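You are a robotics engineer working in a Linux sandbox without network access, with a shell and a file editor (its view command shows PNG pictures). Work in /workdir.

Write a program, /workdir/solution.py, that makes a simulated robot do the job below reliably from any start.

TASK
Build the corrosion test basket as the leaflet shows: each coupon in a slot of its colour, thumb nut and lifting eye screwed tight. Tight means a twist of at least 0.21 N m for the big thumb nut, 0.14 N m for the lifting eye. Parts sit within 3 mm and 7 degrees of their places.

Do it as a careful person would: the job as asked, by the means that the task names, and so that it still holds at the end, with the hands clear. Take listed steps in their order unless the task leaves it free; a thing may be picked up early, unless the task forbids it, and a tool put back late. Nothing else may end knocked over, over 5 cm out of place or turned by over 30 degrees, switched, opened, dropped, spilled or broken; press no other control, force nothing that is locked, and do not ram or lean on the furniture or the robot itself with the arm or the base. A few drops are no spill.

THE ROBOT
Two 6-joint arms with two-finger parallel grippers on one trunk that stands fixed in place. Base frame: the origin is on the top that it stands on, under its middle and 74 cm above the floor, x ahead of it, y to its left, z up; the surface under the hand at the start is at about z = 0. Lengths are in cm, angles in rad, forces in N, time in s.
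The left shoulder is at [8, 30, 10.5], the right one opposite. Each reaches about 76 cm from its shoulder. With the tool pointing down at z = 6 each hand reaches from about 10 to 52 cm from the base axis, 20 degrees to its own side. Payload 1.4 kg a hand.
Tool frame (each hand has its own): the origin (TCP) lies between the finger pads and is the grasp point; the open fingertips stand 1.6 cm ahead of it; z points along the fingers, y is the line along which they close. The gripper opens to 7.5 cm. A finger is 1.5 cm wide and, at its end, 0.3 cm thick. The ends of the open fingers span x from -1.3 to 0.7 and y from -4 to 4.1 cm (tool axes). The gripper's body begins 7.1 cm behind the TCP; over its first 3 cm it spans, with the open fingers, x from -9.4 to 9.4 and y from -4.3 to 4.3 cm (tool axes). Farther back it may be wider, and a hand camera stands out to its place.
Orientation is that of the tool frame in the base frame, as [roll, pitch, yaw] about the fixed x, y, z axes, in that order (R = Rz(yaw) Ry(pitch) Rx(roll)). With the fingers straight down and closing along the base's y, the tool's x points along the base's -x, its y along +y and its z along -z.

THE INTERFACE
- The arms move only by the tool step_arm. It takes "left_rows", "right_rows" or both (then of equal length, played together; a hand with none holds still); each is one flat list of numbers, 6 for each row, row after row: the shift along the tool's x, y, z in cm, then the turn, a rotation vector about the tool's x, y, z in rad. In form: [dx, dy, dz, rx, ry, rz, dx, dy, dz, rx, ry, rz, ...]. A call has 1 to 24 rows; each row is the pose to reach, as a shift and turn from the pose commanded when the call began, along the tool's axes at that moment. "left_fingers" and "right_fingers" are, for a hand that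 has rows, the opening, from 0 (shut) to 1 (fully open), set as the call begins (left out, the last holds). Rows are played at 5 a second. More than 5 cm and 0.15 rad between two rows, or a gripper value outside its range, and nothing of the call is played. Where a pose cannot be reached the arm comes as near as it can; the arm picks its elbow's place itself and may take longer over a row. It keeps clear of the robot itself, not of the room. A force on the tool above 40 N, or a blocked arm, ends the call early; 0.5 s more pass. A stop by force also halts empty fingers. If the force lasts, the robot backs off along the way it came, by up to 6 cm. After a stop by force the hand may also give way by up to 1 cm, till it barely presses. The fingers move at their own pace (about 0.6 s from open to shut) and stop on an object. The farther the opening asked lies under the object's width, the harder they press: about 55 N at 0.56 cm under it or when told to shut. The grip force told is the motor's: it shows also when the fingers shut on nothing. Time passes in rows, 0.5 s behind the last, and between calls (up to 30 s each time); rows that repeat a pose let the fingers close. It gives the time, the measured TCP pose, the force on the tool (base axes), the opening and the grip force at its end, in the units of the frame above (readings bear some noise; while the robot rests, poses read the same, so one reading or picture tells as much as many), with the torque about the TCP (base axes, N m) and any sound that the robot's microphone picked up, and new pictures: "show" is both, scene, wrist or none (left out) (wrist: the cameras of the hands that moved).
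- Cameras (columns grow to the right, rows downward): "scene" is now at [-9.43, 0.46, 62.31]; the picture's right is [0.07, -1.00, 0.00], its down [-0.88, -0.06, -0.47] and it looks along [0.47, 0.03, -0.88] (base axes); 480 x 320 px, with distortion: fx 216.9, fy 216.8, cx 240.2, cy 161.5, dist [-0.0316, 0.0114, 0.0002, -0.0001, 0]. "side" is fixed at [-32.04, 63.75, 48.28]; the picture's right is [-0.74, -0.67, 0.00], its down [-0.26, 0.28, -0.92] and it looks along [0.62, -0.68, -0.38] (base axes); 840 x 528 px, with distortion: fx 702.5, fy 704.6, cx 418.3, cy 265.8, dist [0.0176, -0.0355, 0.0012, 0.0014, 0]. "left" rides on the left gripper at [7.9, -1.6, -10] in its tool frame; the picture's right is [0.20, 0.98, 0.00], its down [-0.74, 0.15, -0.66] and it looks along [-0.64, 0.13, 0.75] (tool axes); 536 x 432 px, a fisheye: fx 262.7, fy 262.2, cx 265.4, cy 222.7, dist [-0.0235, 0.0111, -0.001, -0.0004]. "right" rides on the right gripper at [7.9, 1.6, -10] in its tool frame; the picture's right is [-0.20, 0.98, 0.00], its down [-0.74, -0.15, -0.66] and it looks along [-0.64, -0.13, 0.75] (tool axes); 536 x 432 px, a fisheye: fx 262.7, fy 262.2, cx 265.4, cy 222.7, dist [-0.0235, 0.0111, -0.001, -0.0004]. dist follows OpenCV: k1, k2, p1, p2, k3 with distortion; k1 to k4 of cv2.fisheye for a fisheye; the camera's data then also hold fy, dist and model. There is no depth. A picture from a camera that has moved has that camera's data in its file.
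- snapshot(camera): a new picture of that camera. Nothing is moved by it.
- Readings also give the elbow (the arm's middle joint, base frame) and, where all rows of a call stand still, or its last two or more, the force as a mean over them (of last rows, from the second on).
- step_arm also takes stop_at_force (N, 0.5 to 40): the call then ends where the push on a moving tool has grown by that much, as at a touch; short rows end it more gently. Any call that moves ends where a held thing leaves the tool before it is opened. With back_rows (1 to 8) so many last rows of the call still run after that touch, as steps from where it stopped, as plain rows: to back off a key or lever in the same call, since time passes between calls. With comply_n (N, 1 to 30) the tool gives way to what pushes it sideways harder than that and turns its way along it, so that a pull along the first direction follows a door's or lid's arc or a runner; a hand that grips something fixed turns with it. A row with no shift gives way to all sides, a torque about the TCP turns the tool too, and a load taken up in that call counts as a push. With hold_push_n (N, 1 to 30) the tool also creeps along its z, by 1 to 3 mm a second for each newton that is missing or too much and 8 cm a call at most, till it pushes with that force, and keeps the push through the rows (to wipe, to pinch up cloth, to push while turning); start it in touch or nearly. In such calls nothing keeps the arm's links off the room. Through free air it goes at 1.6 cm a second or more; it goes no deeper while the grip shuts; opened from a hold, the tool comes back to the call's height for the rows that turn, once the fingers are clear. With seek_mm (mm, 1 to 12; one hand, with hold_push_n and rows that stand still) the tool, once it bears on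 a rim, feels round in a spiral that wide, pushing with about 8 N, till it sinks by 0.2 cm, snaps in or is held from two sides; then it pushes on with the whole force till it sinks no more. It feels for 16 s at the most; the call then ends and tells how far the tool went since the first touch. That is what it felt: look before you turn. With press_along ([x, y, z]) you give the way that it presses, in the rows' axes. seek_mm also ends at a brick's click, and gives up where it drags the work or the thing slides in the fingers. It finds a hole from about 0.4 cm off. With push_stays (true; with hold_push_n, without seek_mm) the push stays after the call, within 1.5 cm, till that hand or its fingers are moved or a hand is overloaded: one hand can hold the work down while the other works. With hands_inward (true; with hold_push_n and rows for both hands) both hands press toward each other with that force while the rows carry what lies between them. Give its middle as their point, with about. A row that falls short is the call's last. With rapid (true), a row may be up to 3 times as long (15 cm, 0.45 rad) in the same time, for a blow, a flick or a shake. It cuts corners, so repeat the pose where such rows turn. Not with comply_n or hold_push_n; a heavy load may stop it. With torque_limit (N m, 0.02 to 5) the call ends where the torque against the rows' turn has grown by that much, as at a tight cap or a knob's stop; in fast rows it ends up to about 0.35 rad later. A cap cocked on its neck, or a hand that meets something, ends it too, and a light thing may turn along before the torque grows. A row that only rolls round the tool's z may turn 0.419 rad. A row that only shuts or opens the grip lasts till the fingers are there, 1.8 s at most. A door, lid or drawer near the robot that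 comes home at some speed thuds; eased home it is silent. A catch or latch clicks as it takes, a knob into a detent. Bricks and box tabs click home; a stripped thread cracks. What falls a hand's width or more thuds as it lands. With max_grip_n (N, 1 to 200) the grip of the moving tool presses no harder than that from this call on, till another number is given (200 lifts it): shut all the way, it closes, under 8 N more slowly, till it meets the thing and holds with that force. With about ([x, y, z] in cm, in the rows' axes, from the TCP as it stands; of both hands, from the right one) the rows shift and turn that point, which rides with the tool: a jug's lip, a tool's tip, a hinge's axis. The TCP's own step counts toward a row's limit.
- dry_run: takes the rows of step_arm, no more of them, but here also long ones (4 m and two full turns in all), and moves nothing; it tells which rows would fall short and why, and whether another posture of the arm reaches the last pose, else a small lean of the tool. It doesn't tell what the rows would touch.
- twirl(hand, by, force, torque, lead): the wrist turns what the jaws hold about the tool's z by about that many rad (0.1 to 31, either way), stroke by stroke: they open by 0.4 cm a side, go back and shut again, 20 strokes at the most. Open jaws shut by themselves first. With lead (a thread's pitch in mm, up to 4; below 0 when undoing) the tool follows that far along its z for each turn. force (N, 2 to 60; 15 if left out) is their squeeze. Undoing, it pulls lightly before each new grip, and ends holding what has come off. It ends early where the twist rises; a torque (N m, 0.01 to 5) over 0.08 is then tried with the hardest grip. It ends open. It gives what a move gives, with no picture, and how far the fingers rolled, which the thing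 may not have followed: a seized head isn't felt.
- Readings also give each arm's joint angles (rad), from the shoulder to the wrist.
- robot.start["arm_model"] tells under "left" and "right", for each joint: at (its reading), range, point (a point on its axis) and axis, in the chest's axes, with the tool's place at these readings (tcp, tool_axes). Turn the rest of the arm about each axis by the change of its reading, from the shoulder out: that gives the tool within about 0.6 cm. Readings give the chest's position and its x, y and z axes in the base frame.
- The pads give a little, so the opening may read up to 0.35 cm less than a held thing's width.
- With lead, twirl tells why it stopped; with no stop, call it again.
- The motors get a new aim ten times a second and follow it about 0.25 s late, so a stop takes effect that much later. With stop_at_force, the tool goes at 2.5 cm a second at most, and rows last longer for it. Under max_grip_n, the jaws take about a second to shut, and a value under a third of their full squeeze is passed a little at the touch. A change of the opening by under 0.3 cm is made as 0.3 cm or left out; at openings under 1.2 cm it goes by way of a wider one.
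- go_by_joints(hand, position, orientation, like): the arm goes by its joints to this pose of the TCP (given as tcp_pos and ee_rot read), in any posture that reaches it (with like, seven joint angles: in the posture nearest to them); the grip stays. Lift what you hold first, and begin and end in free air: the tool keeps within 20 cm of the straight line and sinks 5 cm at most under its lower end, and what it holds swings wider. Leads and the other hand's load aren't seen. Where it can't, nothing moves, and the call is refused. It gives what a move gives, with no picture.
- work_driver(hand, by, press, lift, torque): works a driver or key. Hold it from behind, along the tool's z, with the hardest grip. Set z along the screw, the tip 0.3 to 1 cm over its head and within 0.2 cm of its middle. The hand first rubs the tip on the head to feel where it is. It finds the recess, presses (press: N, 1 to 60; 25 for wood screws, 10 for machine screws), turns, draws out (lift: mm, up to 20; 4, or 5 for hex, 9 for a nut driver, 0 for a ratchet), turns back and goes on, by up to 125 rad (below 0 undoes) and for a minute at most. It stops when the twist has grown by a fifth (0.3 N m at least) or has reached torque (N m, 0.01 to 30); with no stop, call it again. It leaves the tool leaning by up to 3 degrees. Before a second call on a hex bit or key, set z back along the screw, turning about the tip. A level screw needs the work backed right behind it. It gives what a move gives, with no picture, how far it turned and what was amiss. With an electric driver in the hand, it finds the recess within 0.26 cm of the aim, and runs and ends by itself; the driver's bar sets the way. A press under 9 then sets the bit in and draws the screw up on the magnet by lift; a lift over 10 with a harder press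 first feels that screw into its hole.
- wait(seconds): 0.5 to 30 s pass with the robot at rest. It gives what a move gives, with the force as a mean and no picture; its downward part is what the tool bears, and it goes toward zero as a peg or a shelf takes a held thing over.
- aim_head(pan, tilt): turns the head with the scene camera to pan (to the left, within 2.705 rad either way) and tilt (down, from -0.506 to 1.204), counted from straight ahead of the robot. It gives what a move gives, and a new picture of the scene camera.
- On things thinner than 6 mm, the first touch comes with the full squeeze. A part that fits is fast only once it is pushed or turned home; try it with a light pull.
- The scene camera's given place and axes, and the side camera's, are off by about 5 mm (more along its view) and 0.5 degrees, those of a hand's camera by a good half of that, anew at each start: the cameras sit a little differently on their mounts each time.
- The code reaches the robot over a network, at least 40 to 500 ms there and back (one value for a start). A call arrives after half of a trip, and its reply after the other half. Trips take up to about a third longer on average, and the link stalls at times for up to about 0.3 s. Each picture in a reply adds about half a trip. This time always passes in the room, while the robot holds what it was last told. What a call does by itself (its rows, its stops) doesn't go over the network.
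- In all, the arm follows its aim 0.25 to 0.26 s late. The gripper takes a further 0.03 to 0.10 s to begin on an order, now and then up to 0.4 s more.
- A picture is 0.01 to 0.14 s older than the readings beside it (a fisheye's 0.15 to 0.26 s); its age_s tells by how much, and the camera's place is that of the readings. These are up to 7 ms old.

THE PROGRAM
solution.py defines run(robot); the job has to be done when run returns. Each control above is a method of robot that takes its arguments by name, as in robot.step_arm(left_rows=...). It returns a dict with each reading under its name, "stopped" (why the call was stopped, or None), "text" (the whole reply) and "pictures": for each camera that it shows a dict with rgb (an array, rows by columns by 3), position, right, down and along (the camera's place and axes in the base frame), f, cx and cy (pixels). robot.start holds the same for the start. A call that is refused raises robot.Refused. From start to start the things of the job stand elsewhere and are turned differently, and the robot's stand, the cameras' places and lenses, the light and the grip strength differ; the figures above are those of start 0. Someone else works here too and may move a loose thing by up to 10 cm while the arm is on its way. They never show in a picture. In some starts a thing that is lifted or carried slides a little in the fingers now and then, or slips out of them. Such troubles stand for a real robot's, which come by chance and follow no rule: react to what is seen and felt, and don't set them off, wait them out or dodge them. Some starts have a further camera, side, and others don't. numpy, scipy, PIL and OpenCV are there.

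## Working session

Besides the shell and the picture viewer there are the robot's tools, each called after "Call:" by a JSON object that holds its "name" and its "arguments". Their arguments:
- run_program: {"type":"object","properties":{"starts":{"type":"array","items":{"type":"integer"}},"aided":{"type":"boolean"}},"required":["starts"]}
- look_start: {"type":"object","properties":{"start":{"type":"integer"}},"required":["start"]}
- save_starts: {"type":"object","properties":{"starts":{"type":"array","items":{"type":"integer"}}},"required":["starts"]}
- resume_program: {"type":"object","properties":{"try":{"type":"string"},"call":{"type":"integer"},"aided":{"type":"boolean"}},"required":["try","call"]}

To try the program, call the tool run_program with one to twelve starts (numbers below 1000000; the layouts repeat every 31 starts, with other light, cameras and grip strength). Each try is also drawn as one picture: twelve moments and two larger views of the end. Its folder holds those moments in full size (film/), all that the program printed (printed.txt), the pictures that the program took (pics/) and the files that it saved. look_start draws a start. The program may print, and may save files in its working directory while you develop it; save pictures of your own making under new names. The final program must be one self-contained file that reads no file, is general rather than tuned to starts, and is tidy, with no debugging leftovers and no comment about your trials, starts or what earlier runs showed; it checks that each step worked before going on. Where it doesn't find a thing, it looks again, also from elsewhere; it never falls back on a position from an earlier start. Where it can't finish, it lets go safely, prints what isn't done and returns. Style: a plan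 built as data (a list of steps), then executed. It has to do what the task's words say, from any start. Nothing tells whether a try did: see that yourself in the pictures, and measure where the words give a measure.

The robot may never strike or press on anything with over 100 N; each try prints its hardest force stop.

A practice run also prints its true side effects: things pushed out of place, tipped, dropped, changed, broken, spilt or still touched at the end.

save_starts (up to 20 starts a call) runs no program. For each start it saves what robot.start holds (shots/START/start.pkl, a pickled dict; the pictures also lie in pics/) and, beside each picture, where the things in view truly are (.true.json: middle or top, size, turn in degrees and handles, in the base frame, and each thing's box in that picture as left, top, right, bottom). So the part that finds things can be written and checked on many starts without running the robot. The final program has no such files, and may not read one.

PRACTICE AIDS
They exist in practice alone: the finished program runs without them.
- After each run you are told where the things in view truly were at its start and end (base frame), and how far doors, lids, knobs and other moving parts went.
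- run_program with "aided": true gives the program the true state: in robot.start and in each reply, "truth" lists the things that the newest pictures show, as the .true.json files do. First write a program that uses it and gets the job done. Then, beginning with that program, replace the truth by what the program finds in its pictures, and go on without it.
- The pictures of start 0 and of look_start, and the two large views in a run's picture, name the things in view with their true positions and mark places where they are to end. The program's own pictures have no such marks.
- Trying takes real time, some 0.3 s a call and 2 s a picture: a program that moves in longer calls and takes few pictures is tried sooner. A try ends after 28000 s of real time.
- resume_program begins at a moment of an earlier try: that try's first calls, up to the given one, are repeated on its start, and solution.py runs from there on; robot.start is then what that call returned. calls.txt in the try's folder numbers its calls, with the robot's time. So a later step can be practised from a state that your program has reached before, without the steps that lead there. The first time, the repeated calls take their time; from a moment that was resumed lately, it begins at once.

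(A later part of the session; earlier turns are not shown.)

```bash
cd /workdir && cat src/e1_parts.py src/e2_survey.py
```

```text
# ---------------------------------------------------------------- the parts
# Each part has its origin in the middle of its underside, z up.

REDDER, BLUER, PALER = (0.7, -0.7, 0), (-0.7, 0, 0.7), (1.2, 0, -0.9)
AXIS = np.zeros(3)
ROD_TOP = 14.8
SLOT_RADIUS, HOLE_RADIUS, PIN = 3.6, 4.6, polar(4.2, -PI / 2)
HOLE_ANGLES = (90 * DEG, 210 * DEG, 330 * DEG)
EYE_RING = 3.06


def finger_edges(gap):
    edges = []
    for side in (1, -1):
        corners = (FINGER_OUTLINE + [0, gap / 2, 0]) * [1, side, 1]
        for i, (count, trim) in enumerate(((8, 0.4), (7, 0.3), (1, 0), (3, 0.25), (10, 0.4))):
            edges.append(line(corners[i], corners[i + 1], None, count, trim))
    return np.concatenate(edges)


def hand_solids(gap):
    hulls = [ConvexHull((np.array(piece) + [0, gap / 2, 0]) * [1, side, 1]).equations * [1, 1, 1, -1]
             for piece in FINGER_PIECES for side in (1, -1)]
    return hulls + [block((-10, -6, -20), (1.2, 6, -6.6))]


def unhidden(eye, edges, *solids):
    edges = np.concatenate(edges)
    return edges[~hidden(eye, edges[:, :3], solids, 0.0)]


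def rod_edges(eye):
    return np.r_[flanks(eye, AXIS, 0.4, 1.8, 11.5, None, 16), flanks(eye, AXIS, 0.365, 12.0, ROD_TOP - 0.1, None, 10),
                 near_arc(eye, (0, 0, ROD_TOP), 0.34, None, 4, 0.55, far=True)]


def foot_edges(eye):
    pin = [flanks(eye, PIN, 0.28, 1.5, 3.0, REDDER, 4), near_arc(eye, PIN + 1.5 * UP, 0.28, REDDER, 3, 0.6),
           near_arc(eye, PIN + 3.0 * UP, 0.26, REDDER, 4, 0.6, far=True)]
    plate = unhidden(eye, [ring((0, 0, 1.5), 5.985, RED, 60)] + pin, prism(0.55, 1.6, ROD_TOP))
    return np.r_[plate, rod_edges(eye)]


def carrier_marks():
    z, inner, outer, half = 1.82, 2.446, 4.76, 0.73
    mark = np.concatenate(
        [line((inner, -half, z), (outer, -half, z), dark(BLUE)), line((outer, half, z), (inner, half, z), dark(BLUE))]
        + [line((x, a, z), (x, b, z), dark(BLUE), 1) for x, a, b in
           ((outer, -half, -0.3), (outer, 0.3, half), (inner, half, 0.3), (inner, -0.3, -half))])
    return np.concatenate([placed(at(0, 0, 0, i * PI / 3), mark) for i in range(6)]
                          + [ring(polar(HOLE_RADIUS, a, z), 0.894, dark(GREY), 16) for a in HOLE_ANGLES]
                          + [ring(PIN + z * UP, 0.755, REDDER, 20), ring((0, 0, 1.8), 5.6, RED, 48)])


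CARRIER_MARKS = carrier_marks()


def carrier_edges(eye):
    return np.r_[unhidden(eye, [CARRIER_MARKS], prism(1.3, 1.8, 3.65)), ring((0, 0, 3.6), 0.45, dark(GREY), 12)]


def keeper_edges(eye):
    """From low down it is not seen against the bench, and its holes do not show."""
    low = eye[2] < 0.6 * norm(eye[:2])
    plate = [ring((0, 0, 0.8), 5.6, None if low else RED, 48)]
    if low:
        hub = [flanks(eye, AXIS, 1.19, 0.9, 2.4, None, 8), near_arc(eye, 0.8 * UP, 1.19, None, 12)]
    else:
        plate += [ring(polar(HOLE_RADIUS, a, 0.8), 0.4, dark(GREY), 12) for a in HOLE_ANGLES]
        hub = [ring((0, 0, 2.4), 0.45, dark(GREY), 12), near_arc(eye, (0, 0, 2.4), 1.19, GREY, 6)]
    return np.concatenate([unhidden(eye, plate, prism(1.3, 0.8, 2.45))] + hub)


def tube_edges(eye, radius, height, mix, bore):
    if eye[2] < 0:
        return placed(end_for_end(height), tube_edges(apply(end_for_end(height), eye), radius, height, mix, bore))
    side = np.r_[flanks(eye, AXIS, radius, 0, height, mix, max(1, int(2.5 * height))), near_arc(eye, 0.04 * UP, radius, mix, 10)]
    if eye[2] < height:
        return np.r_[side, near_arc(eye, height * UP, radius, dark(mix), 10)]
    return np.r_[side, near_arc(eye, height * UP, radius, mix, 14, far=True),
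                 near_arc(eye, height * UP, radius, GREY, 10), ring(height * UP, bore, dark(GREY), 10)]


def sleeve_edges(eye):
    return tube_edges(eye, 0.89, 3.98, BLUER, 0.47)


def nut_edges(eye):
    return tube_edges(eye, 1.57, 1.29, dark(BLUE), 0.425)


def washer_edges(eye):
    return np.r_[ring(0.5 * UP, 1.24, GREY, 24), ring(0.5 * UP, 0.5, dark(GREY), 12)]


def guard_edges(eye):
    return np.r_[flanks(eye, AXIS, 0.5, 0.15, 7.0, None, 14), near_arc(eye, 0.05 * UP, 0.45, None, 5, 0.6),
                 near_arc(eye, 7.05 * UP, 0.5, GREY, 5), near_arc(eye, 8.05 * UP, 0.15, None, 1, 0.1, far=True)]


def lying_guard_edges(eye):
    """The lit part of a guard rod that lies, with the tip that tells one end from the other."""
    side, below = np.cross(UP, eye) / norm(eye[:2]), eye[2] < 0
    tip = [r * side + z * UP for r, z in ((0.25, 7.3), (0.23, 7.75), (0.08, 8.2), (-0.08, 8.2), (-0.23, 7.75), (-0.25, 7.3))]
    return np.concatenate([flanks(eye, AXIS, 0.43, 0.15, 7.0, GREY, 12),
                           near_arc(eye, AXIS, 0.43, dark(GREY) if below else GREY, 6, 0.6, far=below)]
                          + [line(a, b, GREY, 2, 0.05) for a, b in zip(tip, tip[1:])])


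def coupon_edges(eye):
    """The edges of the coupon's outline."""
    half, centre = np.array([0.99, 0.145, 3.5]), 3.5 * UP
    facing = lambda axis, sign: sign * (eye - centre)[axis] > half[axis]
    edges = []
    for along, a, b in ((0, 1, 2), (1, 2, 0), (2, 0, 1)):
        for sa in (1, -1):
            for sb in (1, -1):
                if facing(a, sa) != facing(b, sb):
                    middle, run = centre.copy(), np.eye(3)[along] * half[along]
                    middle[[a, b]] += sa * half[a], sb * half[b]
                    edges.append(line(middle - run, middle + run, None, (8, 6, 14)[along], (0.2, 0.1, 0.2)[along]))
    return np.concatenate(edges)


def eye_edges(eye, shade=0.0):
    """The outlines of the collar and of the ring, a hoop of round bar in the xz plane, less a rim of shade."""
    a = np.arange(28) * 2 * PI / 28
    radial, along = np.c_[np.cos(a), 0 * a, np.sin(a)], np.c_[-np.sin(a), 0 * a, np.cos(a)]
    core = EYE_RING * UP + 1.235 * radial
    outward = np.cross(along, eye - core)
    outward *= (0.37 - shade) / np.linalg.norm(outward, axis=1, keepdims=True)
    hoop = np.r_[edge_rows(core + outward, along, PALER), edge_rows(core - outward, -along, PALER)]
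    face = block((-1.5, -0.35, 1.6), (1.5, 0.35, 2.4))
    radius = 1.045 - shade
    collar = [flanks(eye, AXIS, radius, 0, 1.6, PALER, 6), near_arc(eye, AXIS, radius, PALER, 10, far=eye[2] < 0)]
    if eye[2] < -2:
        collar += [near_arc(eye, AXIS, radius, dark(GREY), 8, 0.6), ring(AXIS, 0.45, dark(GREY), 10)]
    for edges in collar[1:]:
        edges[:, 3:6] *= np.sign(eye[2])
    return np.r_[unhidden(eye, [hoop], prism(1.2, -0.1, 1.95)), unhidden(eye, collar, face)]


def rack_edges(eye):
    corners = [(-12.8, -5.5, 1.8), (12.8, -5.5, 1.8), (12.8, 5.5, 1.8), (-12.8, 5.5, 1.8)]
    return np.concatenate([line(corners[i], corners[(i + 1) % 4], RED, count, 0.4)
                           for i, count in enumerate((40, 20, 40, 20))])


def cylinder(radius, low, high, x=0.0, y=0.0):
    """A block of a part's shape: middle x and y, half length, half width, corner radius, bottom and top."""
    return x, y, 0, 0, radius, low, high


def slab(half_length, half_width, low, high):
    return 0, 0, half_length, half_width, 0, low, high


KINDS = {
    "foot": (foot_edges, [cylinder(6, 0, 1.5), cylinder(0.3, 1.5, 3, *PIN[:2]), cylinder(0.4, 1.5, ROD_TOP)]),
    "carrier": (carrier_edges, [cylinder(5.6, 0, 1.8), cylinder(1.2, 1.8, 3.6)]),
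    "sleeve": (sleeve_edges, [cylinder(0.9, 0, 4)]),
    "coupon": (coupon_edges, [slab(1, 0.15, 0, 7)]),
    "guard": (guard_edges, [cylinder(0.5, 0, 7.1), cylinder(0.3, 7.1, 8.1)]),
    "keeper": (keeper_edges, [cylinder(5.6, 0, 0.8), cylinder(1.2, 0.8, 2.4)]),
    "washer": (washer_edges, [cylinder(1.25, 0, 0.5)]),
    "nut": (nut_edges, [cylinder(1.6, 0, 1.3)]),
    "eye": (eye_edges, [cylinder(1.05, 0, 1.8), slab(1.55, 0.35, 1.8, 4.6)]),
    "rack": (rack_edges, [slab(12.8, 5.5, 0, 1.8)]),
}
LYING_EDGES = {"guard": lying_guard_edges, "eye": lambda eye: eye_edges(eye, 0.045)}
# How a part can rest on a level top: the height of its middle, the tilt of its axis, and its roll about that axis.
RESTS = {
    "sleeve": [(2.0, 0, 0), (0.9, PI / 2, 0)],
    "coupon": [(0.15, PI / 2, 0), (1.0, PI / 2, PI / 2)],
    "guard": [(0.5, PI / 2, 0), (4.05, 0, 0)],
    "washer": [(0.25, 0, 0)],
    "nut": [(0.65, 0, 0)],
    "eye": [(0.89, 103 * DEG, 0)],
}
REVERSIBLE = ("sleeve", "coupon")


def lain(kind, places):
    """The pose of a part whose middle, yaw, tilt and roll are given, or a stack of such poses."""
    places = np.asarray(places, float)
    T = np.zeros(places.shape[:-1] + (4, 4))
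    T[..., :3, :3], T[..., 3, 3] = Rotation.from_euler("ZXZ", places[..., 3:]).as_matrix(), 1
    T[..., :3, 3] = places[..., :3] - KINDS[kind][1][-1][-1] / 2 * T[..., :3, 2]
    return T


def at_rest(kind, T):
    """The poses in which a part can rest on the bench at the place T, the usual one first."""
    return [T @ lain(kind, (0, 0, height, 0, tilt, roll)) for height, tilt, roll in RESTS.get(kind, ())] or [T]


def corners(x, y, half_x, half_y, radius, low, high, yaw=0.0, margin=0.0):
    rim = np.array([polar(1, (i + 0.5) * PI / 8) for i in range(16)])
    rim = rim * (radius + margin) + np.sign(rim) * [half_x, half_y, 0]
    return apply(at(x, y, 0, yaw), np.r_[rim + low * UP, rim + (high + margin) * UP])


def distances(points, blocks):
    """Distance from each point to each block; a block's row is followed by its yaw."""
    x, y, half_x, half_y, radius, low, high, yaw = blocks.T
    dx, dy, z = points[..., 0, None] - x, points[..., 1, None] - y, points[..., 2, None]
    u, v = np.abs(dx * np.cos(yaw) + dy * np.sin(yaw)) - half_x, np.abs(dy * np.cos(yaw) - dx * np.sin(yaw)) - half_y
    level = np.hypot(np.maximum(u, 0), np.maximum(v, 0)) + np.minimum(np.maximum(u, v), 0) - radius
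    upright = np.maximum(low - z, z - high)
    return np.hypot(np.maximum(level, 0), np.maximum(upright, 0)) + np.minimum(np.maximum(level, upright), 0)


class Thing:
    """A part or the rack. Its pose is kept relative to what bears it: another thing, a hand, or the bench (None).

    posture is the way it rests on the bench: its pose relative to the place under its middle.
    origin and target, each a relative pose and a bearer, tell where a hand took it and is to put it."""

    def __init__(self, name, kind, local, bearer=None):
        self.name, self.kind, self.local, self.bearer = name, kind, local, bearer
        self.edges, self.shape = KINDS[kind]
        self.sighted, self.posture, self.mishaps = False, np.eye(4), 0
        self.origin = self.target = None

    @property
    def held(self):
        return self.bearer is not None and not isinstance(self.bearer, Thing)

    @property
    def pose(self):
        return self.local if self.bearer is None else self.bearer.pose @ self.local

    @property
    def grounded(self):
        """Its pose without the error in the height at which it was seen on the bench."""
        return self.pose if self.bearer else moved(self.pose, -(self.pose @ inv(self.posture))[2, 3] * UP)

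    @property
    def middle(self):
        return apply(self.pose, (self.shape[-1][-1] if self.kind != "foot" else 2) / 2 * UP)

    @property
    def lying(self):
        return tilt_of(self.pose) > 0.3

    @property
    def root(self):
        return self.bearer.root if isinstance(self.bearer, Thing) else self

    def height_over(self, seat):
        return apply(inv(seat), self.pose[:3, 3])[2]

    def reverse(self):
        """Takes its other end for its top."""
        turn = end_for_end(self.shape[-1][-1])
        self.local, self.posture = self.local @ turn, self.posture @ turn

    def solids(self, T):
        return [solid_at(T, prism(r, low, high, x, y) if r else block((-hx, -hy, low), (hx, hy, high)))
                for x, y, hx, hy, r, low, high in self.shape]

    def blocks(self):
        T = self.pose
        if self.lying:
            balls = self.balls()
            return [(*cylinder(r, z - r, z + r, x, y), 0) for (x, y, z), r in zip(apply(T, balls[:, :3]), 1.2 * balls[:, 3])]
        return [(*apply(T, (x, y, 0))[:2], hx, hy, r, low + T[2, 3], high + T[2, 3], yaw_of(T))
                for x, y, hx, hy, r, low, high in self.shape]

    def balls(self):
        """Balls along the rims of its blocks, in its own axes."""
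        balls = []
        for x, y, hx, hy, r, low, high in self.shape:
            size = min(max(hy, r), (high - low) / 2, 0.9)
            count = 1 if r <= size else int(4 * r) + 2
            plan = [polar(r - size, 2 * PI * i / count) for i in range(count)] if r else [(hx - size, 0, 0), (size - hx, 0, 0)]
            for z in np.linspace(low + size, high - size, int((high - low - 2 * size) / 1.2 + 1.8)):
                balls += [(x + px, y + py, z, size) for px, py, _ in plan]
        return np.array(balls)


# ---------------------------------------------------------------- finding things by their colours
# A colour is told by its brightness, redness and greenness, as logarithms and relative to the bench top.

PALETTE = {"bench": (0, 0, 0), "shade": (-0.4, 0, 0), "white": (0.55, 0.42, 0.22), "grey": (0.15, 0.31, 0.13),
           "dark": (-0.6, 0.33, 0.15), "blue": (-0.42, -0.5, -0.29), "purple": (-0.32, 0.35, -0.21),
           "warm": (0.1, 0.9, 0.45)}
# The height at which a thing shows its colours, its radius there, and the least share of each group of colours.
LOOKS = {
    "rack": (1.8, 5.4, [(0.6, "purple")]),
    "carrier": (1.8, 5.4, [(0.5, "white"), (0.08, "warm"), (0.9, "white", "warm", "grey", "dark")]),
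    "foot": (1.5, 5.7, [(0.92, "white")]),
    "keeper": (0.8, 5.4, [(0.9, "grey")]),
    "sleeve": (2.0, 1.0, [(0.8, "blue")]),
    "nut": (0.8, 1.5, [(0.9, "dark")]),
    "eye": (1.0, 1.9, [(0.55, "white", "grey"), (0.08, "white")]),
}
BACKGROUND = ("bench", "shade", "purple")
BUILT_ON = [(0.95, "white", "grey", "warm", "dark", "blue")]
CELL, MAP_CORNER = 0.4, np.array([-10.0, -60.0])
MAP = np.stack(np.meshgrid(*[MAP_CORNER[i] + CELL * np.arange(n) for i, n in enumerate((200, 320))], indexing="ij"), -1)


def disc(radius):
    reach = np.arange(-int(radius / CELL), int(radius / CELL) + 1) * CELL
    return (np.hypot(*np.meshgrid(reach, reach)) <= radius).astype(np.uint8)


def cells_of(points):
    index = np.rint((np.asarray(points)[..., :2] - MAP_CORNER) / CELL).astype(int)
    return tuple(np.clip(index[..., i], 0, MAP.shape[i] - 1) for i in range(2))


class Survey:
    """A view with each pixel put to a colour of the palette, or marked as part of a known thing."""

    NAMES = list(PALETTE) + ["known"]

    def __init__(self, view):
        self.view = view
        logs = np.log(cv2.GaussianBlur(view.rgb, (0, 0), 0.5) + 4)
        rows, cols, inside = self.pixels_of(0.0)
        top = logs[rows, cols][inside]
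        blueness = top[:, 2] - top[:, 0]
        bench = np.median(top[blueness > np.percentile(blueness, 97) - 0.15], 0)
        red, green, blue = np.moveaxis(logs - bench, -1, 0)
        tones = np.stack([green, red - blue, green - blue], -1)
        misfit = (((tones[:, :, None] - list(PALETTE.values())) * [0.55, 1, 1.3]) ** 2).sum(-1)
        self.colours = misfit.argmin(-1).astype(np.uint8)

    def pixels_of(self, height):
        uv = self.view.project(np.dstack([MAP, np.full(MAP.shape[:2], height)]))
        rows, cols = (np.clip(np.rint(uv[..., 1 - i]).astype(int), 0, self.view.rgb.shape[i] - 1) for i in range(2))
        return rows, cols, self.view.inside(uv)

    def among(self, names):
        return np.isin(np.arange(len(self.NAMES)), [self.NAMES.index(name) for name in names])[self.colours]

    def cover(self, points, but=()):
        """Marks the pixels that the hull of these points covers, but for those of some colours."""
        if (apply(inv(self.view.pose), points)[:, 2] > 0).all():
            hull = cv2.convexHull(np.rint(self.view.project(points)).astype(np.int32))
            inside = cv2.fillConvexPoly(np.zeros_like(self.colours), hull, 1) > 0
            self.colours[inside & ~self.among(but)] = self.NAMES.index("known")

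    def explain(self, blocks, margin=0.7, but=()):
        for row in blocks:
            self.cover(corners(*row, margin), but)

    def ignore_wide(self, point, width):
        """Marks whatever is neither bench nor rack, and would be wider than this at the distance of the point."""
        radius = width / 2 * self.view.focal[0] / norm(point - self.view.pose[:3, 3])
        solid = ~self.among((*BACKGROUND, "known"))
        cores = cv2.distanceTransform(solid.astype(np.uint8), cv2.DIST_L2, 5) > radius
        near = cv2.distanceTransform((~cores).astype(np.uint8), cv2.DIST_L2, 5) < 1.6 * radius
        self.colours[near & solid] = self.NAMES.index("known")

    def mask(self, height, *names):
        """The map's cells that show one of these colours."""
        rows, cols, inside = self.pixels_of(height)
        return self.among(names)[rows, cols] & inside

    def share(self, height, radius, *names):
        kernel = disc(radius).astype(np.float32)
        return cv2.filter2D(self.mask(height, *names).astype(np.float32), -1, kernel / kernel.sum())

    def likeness(self, kind, top):
        """How much each cell looks like a thing of this kind, built on up to top, with bare bench around it."""
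        height, radius, groups = (top, 5.4, BUILT_ON) if top else LOOKS[kind]
        unknown = np.maximum(1 - self.share(height, radius, "known"), 0.3)
        within = np.prod([np.minimum(self.share(level, radius, *names) / unknown / least, 1)
                          for least, *names in groups for level in {height, LOOKS[kind][0]}], 0)
        within *= 0.3 + 0.7 * unknown
        middle = self.share(height, radius + 0.5, *{name for _, *names in groups for name in names})
        if kind == "rack":
            return within * middle
        inner, outer = disc(radius + 1.0).sum(), disc(radius + 2.6).sum()
        bare = [self.share(height, radius + more, "bench", "shade", "blue", "known") for more in (1.0, 2.6)]
        around = (bare[1] * outer - bare[0] * inner) / (outer - inner)
        return within * (0.7 + 0.3 * middle) * np.clip((around - 0.4) / 0.5, 0.2, 1)

    def candidates(self, kind, top=None, count=4):
        """Places where a thing of this kind may stand, the likeliest first, with their likeness."""
        likeness, found = self.likeness(kind, top) * (np.abs(MAP[..., 0] - 30) < 32) * (np.abs(MAP[..., 1]) < 50), []
        while len(found) < count and likeness.max() > 0.1:
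            cell = np.unravel_index(likeness.argmax(), likeness.shape)
            found.append((self.rack_at(MAP[cell]) if kind == "rack" else at(*MAP[cell]), likeness[cell]))
            likeness[np.linalg.norm(MAP - MAP[cell], axis=2) < 2 * LOOKS[kind][1] + 1] = 0
        return found

    def rack_at(self, xy):
        purple = cv2.morphologyEx(self.mask(1.8, "purple").astype(np.uint8), cv2.MORPH_OPEN, disc(0.5))
        patches = cv2.connectedComponents(cv2.morphologyEx(purple, cv2.MORPH_CLOSE, disc(2.0)))[1]
        points = MAP[(patches == patches[cells_of(xy)]) & (purple > 0)]
        middle, (length, width), degrees = cv2.minAreaRect(np.r_[points, [xy]].astype(np.float32))
        return at(*middle, 0, wrap(degrees * DEG + (PI / 2 if width > length else 0), PI))

    def is_bare(self, xy):
        return self.share(0.8, 1.2, "bench", "shade")[cells_of(xy)] > 0.95

    def clutter(self):
        """Each cell's distance from whatever stands on the bench, ahead of the robot, and is not known."""
        taken = self.mask(0.0, *self.NAMES[2:-1]) & (MAP[..., 0] > 16)
        taken = cv2.morphologyEx(taken.astype(np.uint8), cv2.MORPH_OPEN, disc(0.9))
        return CELL * cv2.distanceTransform(1 - taken, cv2.DIST_L2, 5)
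```

```bash
cd /workdir && cat src/e3_fallen.py src/f_arm.py src/g_bench.py
```

```text
# ---------------------------------------------------------------- finding a small part, however it lies

COLOURS = {"rack": set(), "sleeve": {"blue"}, "coupon": {"warm", "dark"}, "nut": {"dark"},
           "carrier": {"white", "warm", "dark"},
           **{kind: {"white", "grey"} for kind in ("foot", "keeper", "guard", "washer", "eye")}}


def skin(kind, count=300):
    """Points spread over a part's surface, and normals as long as the area that each stands for."""
    hulls = [ConvexHull(corners(*row)) for row in KINDS[kind][1]]
    triangles = np.concatenate([hull.points[hull.simplices] for hull in hulls])
    normals = np.concatenate([hull.equations[:, :3] for hull in hulls])
    areas = np.linalg.norm(np.cross(triangles[:, 1] - triangles[:, 0], triangles[:, 2] - triangles[:, 0]), axis=1) / 2
    chosen = np.searchsorted(np.cumsum(areas), (np.arange(count) + 0.5) / count * areas.sum())
    shares = np.random.default_rng(0).dirichlet((1, 1, 1), count)
    return (shares[..., None] * triangles[chosen]).sum(1), normals[chosen] * areas.sum() / count


def patches(survey, kind, near, earlier=None):
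    """Places that show about as much of a part's colours as the part would; those near a given place first."""
    mask = survey.mask(1.0, *COLOURS[kind])
    if earlier:
        mask &= ~earlier.mask(1.0, *COLOURS[kind])
    _, _, stats, middles = cv2.connectedComponentsWithStats(cv2.morphologyEx(mask.astype(np.uint8), cv2.MORPH_OPEN, np.ones((2, 2))))
    ratios = stats[1:, cv2.CC_STAT_AREA] * CELL ** 2 / (np.linalg.norm(skin(kind)[1], axis=1).sum() / 3)
    places = MAP_CORNER + CELL * middles[1:, ::-1]
    likeness = np.minimum(ratios, 2 / ratios).clip(0, 1) / (1 + np.linalg.norm(places - near[:2], axis=1) / 25)
    return [places[i] for i in np.argsort(-likeness) if likeness[i] > 0.08]


class Silhouettes:
    """Finds the pose in which a part covers most of its own colours, and least of others, in a few surveys."""

    def __init__(self, kind, surveys):
        self.kind, self.random = kind, np.random.default_rng(0)
        self.points, self.normals = skin(kind)
        worth = np.array([(name in COLOURS[kind]) - (name in BACKGROUND) for name in Survey.NAMES], np.float32)
        self.pictures = [(survey.view, cv2.GaussianBlur(worth[survey.colours], (0, 0), 0.8)) for survey in surveys]

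    def match(self, places, every=1):
        """For each place, the solid angle of the part's colours less that of others, and the whole solid angle."""
        poses, net, whole = lain(self.kind, places), 0.0, 0.0
        for view, worth in self.pictures:
            T = inv(view.pose) @ poses
            axes = np.swapaxes(T[:, :3, :3], 1, 2)
            points = self.points[::every] @ axes + T[:, None, :3, 3]
            angles = np.maximum(-(self.normals[::every] @ axes * points).sum(2), 0) / np.linalg.norm(points, axis=2) ** 3
            uv = view.pixels(points).astype(np.float32)
            net += (angles * cv2.remap(worth, uv[..., 0], uv[..., 1], cv2.INTER_LINEAR)).sum(1)
            whole += angles.sum(1)
        return net, whole

    def climb(self, places, spread):
        """Breeds the best of these places with ever smaller changes. Returns the best one and its match."""
        for round_number in range(14):
            best = places[np.argsort(-self.match(places, 3 if round_number < 7 else 1)[0])[:25]]
            places = np.r_[best, np.repeat(best, 7, 0) + self.random.normal(size=(175, 6)) * spread * 0.8 ** round_number]
        return best[0], *np.ravel(self.match(best[:1]))

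    def find(self, xy, tops, span):
        """The part's pose within span of xy, resting on one of the tops or leaning, and how well it matches there."""
        scatter = lambda place, spread: place + self.random.uniform(-1, 1, (1500, 6)) * spread
        level, options = np.array([0.4, 0.4, 0, 0.2, 0, 0]), []
        for top in tops:
            for height, tilt, roll in RESTS[self.kind]:
                place = self.climb(scatter([*xy, top + height, 0, tilt, roll], [span, span, 0, PI, 0, 0]), level)[0]
                options += [self.climb(scatter(place + [0, 0, 0, half, 0, 0], level)[:200], level / 2) for half in (0, PI)]
        place, net, whole = max(options, key=lambda option: option[1])
        if self.kind in ("coupon", "guard") and len(self.pictures) > 1:
            free = np.array([1, 1, 1, 0.5, 0.5, 0.5 * (self.kind == "coupon")])
            leaning = self.climb(np.r_[scatter(place, 2 * free), scatter([*xy, 3, 0, 1, 0], [2, 2, 2, PI, 0.7, PI * free[5]])], 0.4 * free)
            lowest = apply(lain(self.kind, leaning[0]), self.points)[:, 2].min()
            if leaning[1] > 1.2 * net and -0.8 < lowest < max(tops) + 0.8:
                place, net, whole = leaning
        return lain(self.kind, place), net / whole
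# ---------------------------------------------------------------- calibration and motion

class Trouble(Exception):
    """A step did not work out."""


class Calibration:
    """A Kalman filter over both arms' errors and the places of the large things that their cameras see.

    An arm has six joint offsets, three joint compliances and six errors of its camera's mount."""

    ARM_SPREAD = np.r_[[1.5 * DEG] * 6, 0.1 * DEG, 0.15 * DEG, 0.6 * DEG, 0.16, 0.16, 0.32, [0.004] * 3]
    ARM_MEAN = np.r_[[0] * 6, 0.08 * DEG, 0.1 * DEG, 0.7 * DEG, [0] * 6]
    PLAY = np.diag(np.square([0.09, 0.09, 0.07, 0.003, 0.003, 0.003]))
    LANDMARKS = ("foot", "carrier", "keeper", "rack")

    def __init__(self):
        self.slots = {"left": np.arange(15), "right": np.arange(15, 30)}
        self.slots.update({name: 30 + 3 * i + np.arange(3) for i, name in enumerate(self.LANDMARKS)})
        self.state = np.r_[self.ARM_MEAN, self.ARM_MEAN, np.zeros(12)]
        self.covariance = np.diag(np.r_[self.ARM_SPREAD, self.ARM_SPREAD, np.ones(12)] ** 2)

    def joint_errors(self, side, q, state=None):
        x = (self.state if state is None else state)[self.slots[side]]
        return x[:6] + (x[6:9] * gravity_torques(q)) @ np.eye(6)[1:4]

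    def mount_error(self, side, state=None):
        x = (self.state if state is None else state)[self.slots[side]]
        return pose(x[9:12], x[12:])

    def landmark(self, name, state=None):
        x, y, yaw = (self.state if state is None else state)[self.slots[name]]
        return at(x, y, 0, yaw)

    def put(self, name, T, spread=(1.0, 1.0, 0.3)):
        """Starts afresh with a landmark that is new or has moved."""
        slot = self.slots[name]
        self.state[slot] = T[0, 3], T[1, 3], yaw_of(T)
        self.covariance[slot, :] = self.covariance[:, slot] = 0
        self.covariance[slot, slot] = np.square(spread)

    def jacobian(self, predict, slots):
        back, J = inv(predict(self.state)), np.zeros((6, len(self.state)))
        for i in slots:
            J[:, i] = twist(back @ predict(self.state + 1e-5 * (np.arange(len(self.state)) == i))) / 1e-5
        return J

    def update(self, predict, slots, seen, information, noise, gate=60.0):
        """Takes in that the pose predict(state) was seen; False, and no change, where the two cannot agree."""
        noise = np.linalg.inv(information + 1e-3 * np.eye(6)) + noise
        before = self.state
        for _ in range(2):
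            J = self.jacobian(predict, slots)
            surprise = twist(inv(predict(self.state)) @ seen) + J @ (self.state - before)
            expected = J @ self.covariance @ J.T + noise
            gain = self.covariance @ J.T @ np.linalg.inv(expected)
            self.state = before + gain @ surprise
        if surprise @ np.linalg.solve(expected, surprise) > gate:
            self.state = before
            return False
        self.covariance = self.covariance - gain @ expected @ gain.T
        return True


class Arm:
    """One arm. Poses given to it and told by it are true ones: the calibration is applied here."""

    FRICTION = np.array([5, 9, 10, 10, 9, 6]) * 1e-3
    DITHER = np.array([5, 10, -12, 12, 10, 8]) * 1e-3
    STIFFNESS = np.array([80, 80, 80, 10, 10, 10])
    OPEN = 7.5

    def __init__(self, robot, side, calibration):
        self.robot, self.side, self.calibration = robot, side, calibration
        self.take_in(robot.start)
        self.mount = inv(forward(side, self.read)) @ View(robot.start["pictures"][side]).pose
        self.aim, self.aim_known = self.read, False
        self.droop, self.load, self.parked = np.zeros(6), 0.0, False
        self.handle, self.shunned = None, []

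    def take_in(self, reply):
        T = np.eye(4)
        T[:3, :3] = Rotation.from_euler("xyz", reply[self.side + "_ee_rot"]).as_matrix()
        T[:3, 3] = reply[self.side + "_tcp_pos"]
        self.read = inverse(self.side, T)
        self.gap = reply[self.side + "_finger_gap"]
        self.force = np.array(reply[self.side + "_ft_force"])
        self.torque = np.array(reply[self.side + "_wrist_torque"])

    @property
    def joints(self):
        return self.read + self.calibration.joint_errors(self.side, self.read)

    @property
    def pose(self):
        return forward(self.side, self.joints)

    def camera(self, state=None):
        q = self.read + self.calibration.joint_errors(self.side, self.read, state)
        return forward(self.side, q) @ self.mount @ self.calibration.mount_error(self.side, state)

    def look(self):
        view = View(self.robot.snapshot(camera=self.side)["pictures"][self.side])
        view.pose = self.camera()
        return view

    def reading_for(self, q):
        return q - self.calibration.joint_errors(self.side, q)

    def slack(self, T):
        """How far the joints stay inside their limits at tool pose T, or a stack of poses.

        It is below zero out of reach, and next to none near a posture that the arm has failed to get to."""
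        q = self.reading_for(inverse(self.side, T))
        slack = np.minimum(q - JOINT_LOW, JOINT_HIGH - q).min(-1)
        for other in self.shunned:
            slack = np.minimum(slack, np.maximum(np.linalg.norm((q - other) * JOINT_LEVERS, axis=-1) / 10 - 0.5, 0.01))
        return slack

    def solve(self, T):
        if self.slack(T) < -0.02:
            raise Trouble(f"the {self.side} arm cannot reach a pose")
        return inverse(self.side, T)

    def rows_to(self, start, end, turn):
        """Joint angles from start to end, in steps that are short enough for a row each."""
        rows = np.array([start, end])
        while True:
            poses = forward(self.side, rows)
            steps = np.array([twist(inv(A) @ B) for A, B in zip(poses, poses[1:])])
            if (np.linalg.norm(steps.reshape(-1, 2, 3), axis=2) < [4.5, turn]).all():
                return list(rows[1:])
            rows = np.linspace(start, end, len(rows) + 1)

    def play(self, commands, opening=None, **options):
        """Sends joint commands as rows."""
        commands = np.r_[[self.aim], np.clip(commands, JOINT_LOW + 0.002, JOINT_HIGH - 0.002)]
        turn = 0.4 if options.get("rapid") else 0.135
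        rows = [row for start, end in zip(commands, commands[1:]) for row in self.rows_to(start, end, turn)]
        if opening is not None:
            options[self.side + "_fingers"] = float(np.clip(opening / self.OPEN, 0, 1))
        for first in range(0, len(rows), 24):
            chunk, back = rows[first:first + 24], inv(forward(self.side, self.aim))
            flat = [float(x) for T in forward(self.side, chunk) for x in twist(back @ T)]
            try:
                reply = self.robot.step_arm(**{self.side + "_rows": flat}, **options)
            except self.robot.Refused as refusal:
                raise Trouble(f"a move of the {self.side} arm was refused: {refusal}") from refusal
            self.take_in(reply)
            self.aim = chunk[-1]
            if reply["stopped"] or "out of reach" in reply["text"]:
                self.shunned += [] if reply["stopped"] else [commands[-1]]
                self.aim, self.aim_known = self.read, False
                raise Trouble(f"the {self.side} arm was stopped: {reply['stopped'] or 'out of reach'}")

    def command_for(self, path, push=0.0):
        """The joint commands under which the arm, with its load and a downward push, rests at these true angles."""
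        path = np.atleast_2d(path)
        heights = forward(self.side, (path[:, None] + 1e-4 * np.eye(7, 6)).reshape(-1, 6))[:, 2, 3].reshape(-1, 7)
        sag = (self.load - push) * (heights[:, :6] - heights[:, 6:]) / 1e-4 / 100 / self.STIFFNESS
        return self.reading_for(path) + sag + self.droop

    def follow(self, path, push=0.0, **options):
        """Goes through true joint angles, leading each joint by what its friction holds back."""
        wanted = self.command_for(path, push)
        led = wanted + self.FRICTION * np.clip(np.diff(np.r_[[self.joints], path], axis=0) / 0.001, -1, 1)
        self.play(np.r_[led, led[-1:], wanted[-1:]], **options)

    def straight(self, T, start=None, pace=1.5, **options):
        """Moves the tool along a straight line, pace cm a row."""
        start = self.pose if start is None else start
        step = twist(inv(start) @ T)
        count = int(max(norm(step[:3]) / pace, norm(step[3:]) / (0.05 * pace))) + 1
        self.follow([self.solve(between(start, T, (i + 1) / count)) for i in range(count)], **options)

    def rub(self, T):
        """Circles closely about a pose, pushing down lightly."""
        self.follow([self.solve(moved(T, polar(0.15 * (i < 12), i * PI / 3))) for i in range(13)], push=1.6)

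    def miss(self, T, point):
        """How far a point that rides with the tool is from where tool pose T would have it."""
        return apply(self.pose, point) - apply(T, point)

    def settle(self, T, point=AXIS, within=0.12, tries=2):
        """Shakes the joints out of their friction, ever less, until the point is where tool pose T has it."""
        wanted = self.solve(T)
        for attempt in range(tries + (not self.aim_known)):
            askew = norm(twist(inv(T) @ self.pose)[3:])
            if self.aim_known and norm(self.miss(T, point) * [1, 1, 0.5]) < within and askew < 0.2 * within:
                return
            shakes = [size * (-1) ** i * self.DITHER for i, size in enumerate(np.linspace(2.4, 0.6, 7))] + [0]
            self.play([self.command_for(wanted)[0] + shake for shake in shakes])
            if self.aim_known:
                self.droop = np.clip(self.droop + 0.6 * (wanted - self.joints), -0.04, 0.04)
            else:
                self.aim, self.aim_known, self.droop = self.read, True, np.zeros(6)

    def twisting(self):
        """The clockwise torque that the hand exerts: the mean of the reading and of what the roll joint's lag tells."""
        return (self.torque[2] + (self.read[5] - self.aim[5] - self.FRICTION[5]) * self.STIFFNESS[5]) / 2

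    def fingers(self, opening, force=200, rows=3):
        self.play([self.aim] * rows, opening, max_grip_n=force)


# ---------------------------------------------------------------- what is on the bench

RACK_SEATS = {
    **{f"coupon {i + 1}": ("coupon", at(4.2 * i - 10.5, 3.0, 0.4, PI / 2)) for i in range(6)},
    **{f"guard rod {i + 1}": ("guard", at(2.1 + 4.2 * i, -3.2, 0.4)) for i in range(3)},
    "washer": ("washer", at(-10.5, -3.2, 2.8)),
}
BENCH_TOP, MAST = (*cylinder(200, -5, 0), 0), (*cylinder(3.2, 0, 60, -1.0), 0)
# The bases of the mast and of the arms.
BASES = [(*cylinder(5.4, 0, 5.5), 0), (*cylinder(4.4, 0, 12), 0)] + [
    row for x, y, _ in SHOULDERS.values() for row in ((*cylinder(5.0, 0, 15, x, y), 0), (x, y, 3.7, 10.1, 0, 0, 0.4, 0))]
# What stands on the bench besides the parts is low; farther ahead stand leaflets, which are taller and lean back.
CLUTTER_HEIGHT, LEAFLETS_FROM, LEAFLET_HEIGHT, LEAFLET_LEAN = 17.0, 42.0, 30.0, 0.4
PARKED = np.array([1.5, 0.0, 1.35, 1.3, 0, 0])
MARGINS = (3.0, 2.2, 1.2, 0.7, 0.3)


class Bench:
    """The arms, the things as last seen, and ways to move among them."""

    def __init__(self, robot):
        self.robot = robot
        self.calibration = Calibration()
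        self.arms = {side: Arm(robot, side, self.calibration) for side in SHOULDERS}
        self.things = {}
        self.clutter = np.full(MAP.shape[:2], 99.0)
        self.random = np.random.default_rng(0)

    def add(self, name, T):
        """Notes a thing that rests on the bench, roughly in the pose T."""
        thing = self.things[name] = self.things.get(name) or Thing(name, name, T)
        thing.local, thing.bearer, thing.sighted = T, None, False
        thing.posture = inv(at(*thing.middle[:2], 0, yaw_of(T))) @ T
        if name in Calibration.LANDMARKS:
            self.calibration.put(name, T)
        if name == "rack" and "washer" not in self.things:
            self.things.update({part: Thing(part, kind, seat, thing) for part, (kind, seat) in RACK_SEATS.items()})
        return thing

    def borne_by(self, bearer):
        return [thing for thing in self.things.values() if thing.bearer is bearer]

    def held(self):
        return next((thing for thing in self.things.values() if thing.held), None)

    def family(self, thing):
        return [thing] + [member for child in self.borne_by(thing) for member in self.family(child)]

    def load_of(self, arm):
        return [member for held in self.borne_by(arm) for member in self.family(held)]

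    def obstacles(self, arm=None, but=()):
        """The blocks that are in the way, with the parked arm if they are asked for the other one."""
        standing = [thing for thing in self.things.values() if thing not in but and thing.root.bearer is None]
        parked = [(*cylinder(7.5, 0, 42, x, y), 0) for side, (x, y, _) in SHOULDERS.items() if arm and side != arm.side]
        return np.array([BENCH_TOP, MAST] + BASES + parked + [row for thing in standing for row in thing.blocks()])

    def balls(self, arm, gap):
        """The hand and what it holds as balls in the tool's axes."""
        balls = [hand_balls(arm.side, gap)]
        for thing in self.load_of(arm):
            own = thing.balls()
            balls.append(np.c_[apply(inv(arm.pose) @ thing.pose, own[:, :3]), own[:, 3]])
        return np.concatenate(balls)

    def room(self, poses, balls, blocks):
        """For each pose, how far each ball stays from the blocks and the clutter."""
        points = balls[:, :3] @ np.swapaxes(poses[:, :3, :3], 1, 2) + poses[:, None, :3, 3]
        low, high = points.min((0, 1)) - 5, points.max((0, 1)) + 5
        size = blocks[:, 2:5].sum(1)[:, None]
        near = ((blocks[:, :2] + size > low[:2]) & (blocks[:, :2] - size < high[:2])).all(1) & (blocks[:, 6] > low[2])
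        x, y, z = np.moveaxis(points, -1, 0)
        footing = np.stack([np.clip(LEAFLETS_FROM, x - LEAFLET_LEAN * np.abs(z), x), y], -1)
        above = z - np.where(x > LEAFLETS_FROM, LEAFLET_HEIGHT, CLUTTER_HEIGHT)
        free = np.hypot(self.clutter[cells_of(footing)], np.maximum(above, 0))
        if near.any():
            free = np.minimum(free, distances(points.astype(np.float32), blocks[near].astype(np.float32)).min(2))
        return free - balls[:, 3]

    def leeway(self, poses, balls):
        """For each pose, less than 1 where the hand comes so near the robot's bases that the arm may balk."""
        points = balls[:, :3] @ np.swapaxes(poses[:, :3, :3], 1, 2) + poses[:, None, :3, 3]
        room = distances(points.astype(np.float32), np.array(BASES, np.float32)).min(2) - balls[:, 3]
        return np.interp(room.min(1), (2, 5), (0.6, 1))

    def route(self, arm, goal, gap, margin):
        """Joint angles to pass on the way to the tool pose goal: straight there, or by way of places higher up.

        The way keeps the margin from everything, except near its ends. None if there is no such way."""
        balls, blocks = self.balls(arm, gap), self.obstacles(arm)
        first, last = arm.joints, arm.solve(goal)
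        ends = forward(arm.side, [first, last])
        room = self.room(ends, balls, blocks)

        def free(a, b):
            count = int(norm((b - a) * JOINT_LEVERS) / 1.0) + 2
            poses = forward(arm.side, np.linspace(a, b, count))
            away = np.linalg.norm(poses[:, None, :3, 3] - ends[:, :3, 3], axis=2)
            needed = np.minimum(margin, (np.minimum(room, 1.0).min(1) - 0.2 + 0.09 * margin * away).min(1))
            return all((self.room(poses[i::4], balls, blocks).min(1) >= needed[i::4]).all() for i in range(min(4, count)))

        def above(T, q, rise):
            for lean in (0, 10, 20, 30, 45, 60):
                raised = moved(T, rise * UP)
                raised[:3, :3] = pose(rotvec=polar(lean * DEG, q[0] - PI / 2))[:3, :3] @ T[:3, :3]
                if arm.slack(raised) > 0.05:
                    return [inverse(arm.side, raised)]
            return []

        def anywhere(q):
            turn = q[0] + self.random.normal(0, 0.3)
            place = SHOULDERS[arm.side] + polar(self.random.uniform(18, 42), turn, self.random.uniform(4, 20))
            T = tool(place, turn + self.random.uniform(-1, 1), self.random.uniform(0.3, 0.9))
            return [inverse(arm.side, T)] if arm.slack(T) > 0.05 else []

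        if free(first, last):
            return [last]
        outs, ins = [first], [last]
        for rise in (2, 4, 7, 11, 16, 22) + (None,) * 60:
            for near, far, T in ((outs, ins, ends[0]), (ins, outs, ends[1])):
                for q in above(T, near[0], rise) if rise else anywhere(near[0]):
                    parent = next((way for way in near if free(way[-6:], q)), None)
                    if parent is None:
                        continue
                    near.append(np.r_[parent, q])
                    for other in far:
                        if free(q, other[-6:]):
                            a, b = (near[-1], other) if near is outs else (other, near[-1])
                            return list(a.reshape(-1, 6)[1:]) + list(b.reshape(-1, 6)[::-1])
        return None

    def make_way_for(self, arm):
        for other in self.arms.values():
            if other is not arm:
                self.park(other)

    def go(self, arm, goal, opening=None):
        """Brings the tool to the pose goal, clear of everything, with the other arm out of the way."""
        self.make_way_for(arm)
        self.travel(arm, goal, opening)

    def travel(self, arm, goal, opening=None, widest=2.2):
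        routes = (self.route(arm, goal, max(arm.gap, opening or 0), margin) for margin in MARGINS if margin <= widest)
        route, path, last = next(filter(None, routes), None), [], arm.joints
        if route is None:
            arm.shunned.append(arm.reading_for(arm.solve(goal)))
            raise Trouble(f"the {arm.side} arm finds no free way")
        for q in route:
            count = int(norm((q - last) * JOINT_LEVERS) / (3.0 if arm.load > 8 else 5.5)) + 2
            path += list(last + np.outer(0.5 - 0.5 * np.cos(np.arange(1, count + 1) * PI / count), q - last))
            last = q
        arm.parked = False
        arm.follow(np.array(path), opening=opening)

    def approach(self, arm, goal):
        """A short move, in a straight line if nothing is in the way."""
        self.make_way_for(arm)
        start = arm.pose
        poses = np.array([between(start, goal, share) for share in np.linspace(0, 1, 12)])
        if arm.slack(poses).min() > 0 and self.room(poses, self.balls(arm, arm.gap), self.obstacles(arm)).min() > 0.1:
            if norm(goal[:3, 3] - start[:3, 3]) > 1.5:
                arm.straight(goal)
        else:
            self.travel(arm, goal, widest=1.2)

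    def withdraw(self, arm, T, rise):
        """Takes the open fingers off what they held at the tool pose T: upward, or backward where there is more room."""
        balls, blocks, options = self.balls(arm, arm.gap), self.obstacles(arm), []
        for way in (UP, UP - T[:3, 2], -T[:3, 2], -T[:3, 2] * [1, 1, 0] + 0.01 * UP):
            poses = np.array([moved(T, way / norm(way) * far) for far in np.linspace(0.3, rise, 8)])
            poses = poses[np.cumprod(arm.slack(poses) > 0) > 0]
            if len(poses):
                room = self.room(poses, balls, blocks).min(1)
                options.append((min(room.min(), 0.25) * 10 + min(room[-1], 1.0) + len(poses) / 8 - 0.05 * len(options), poses[-1]))
        if options:
            arm.straight(max(options, key=lambda option: option[0])[1], T, pace=0.8)

    def park(self, arm):
        if not arm.parked:
            self.travel(arm, forward(arm.side, PARKED * [1 if arm.side == "left" else -1, 1, 1, 1, 1, 1]), widest=3.0)
            arm.parked = True
```

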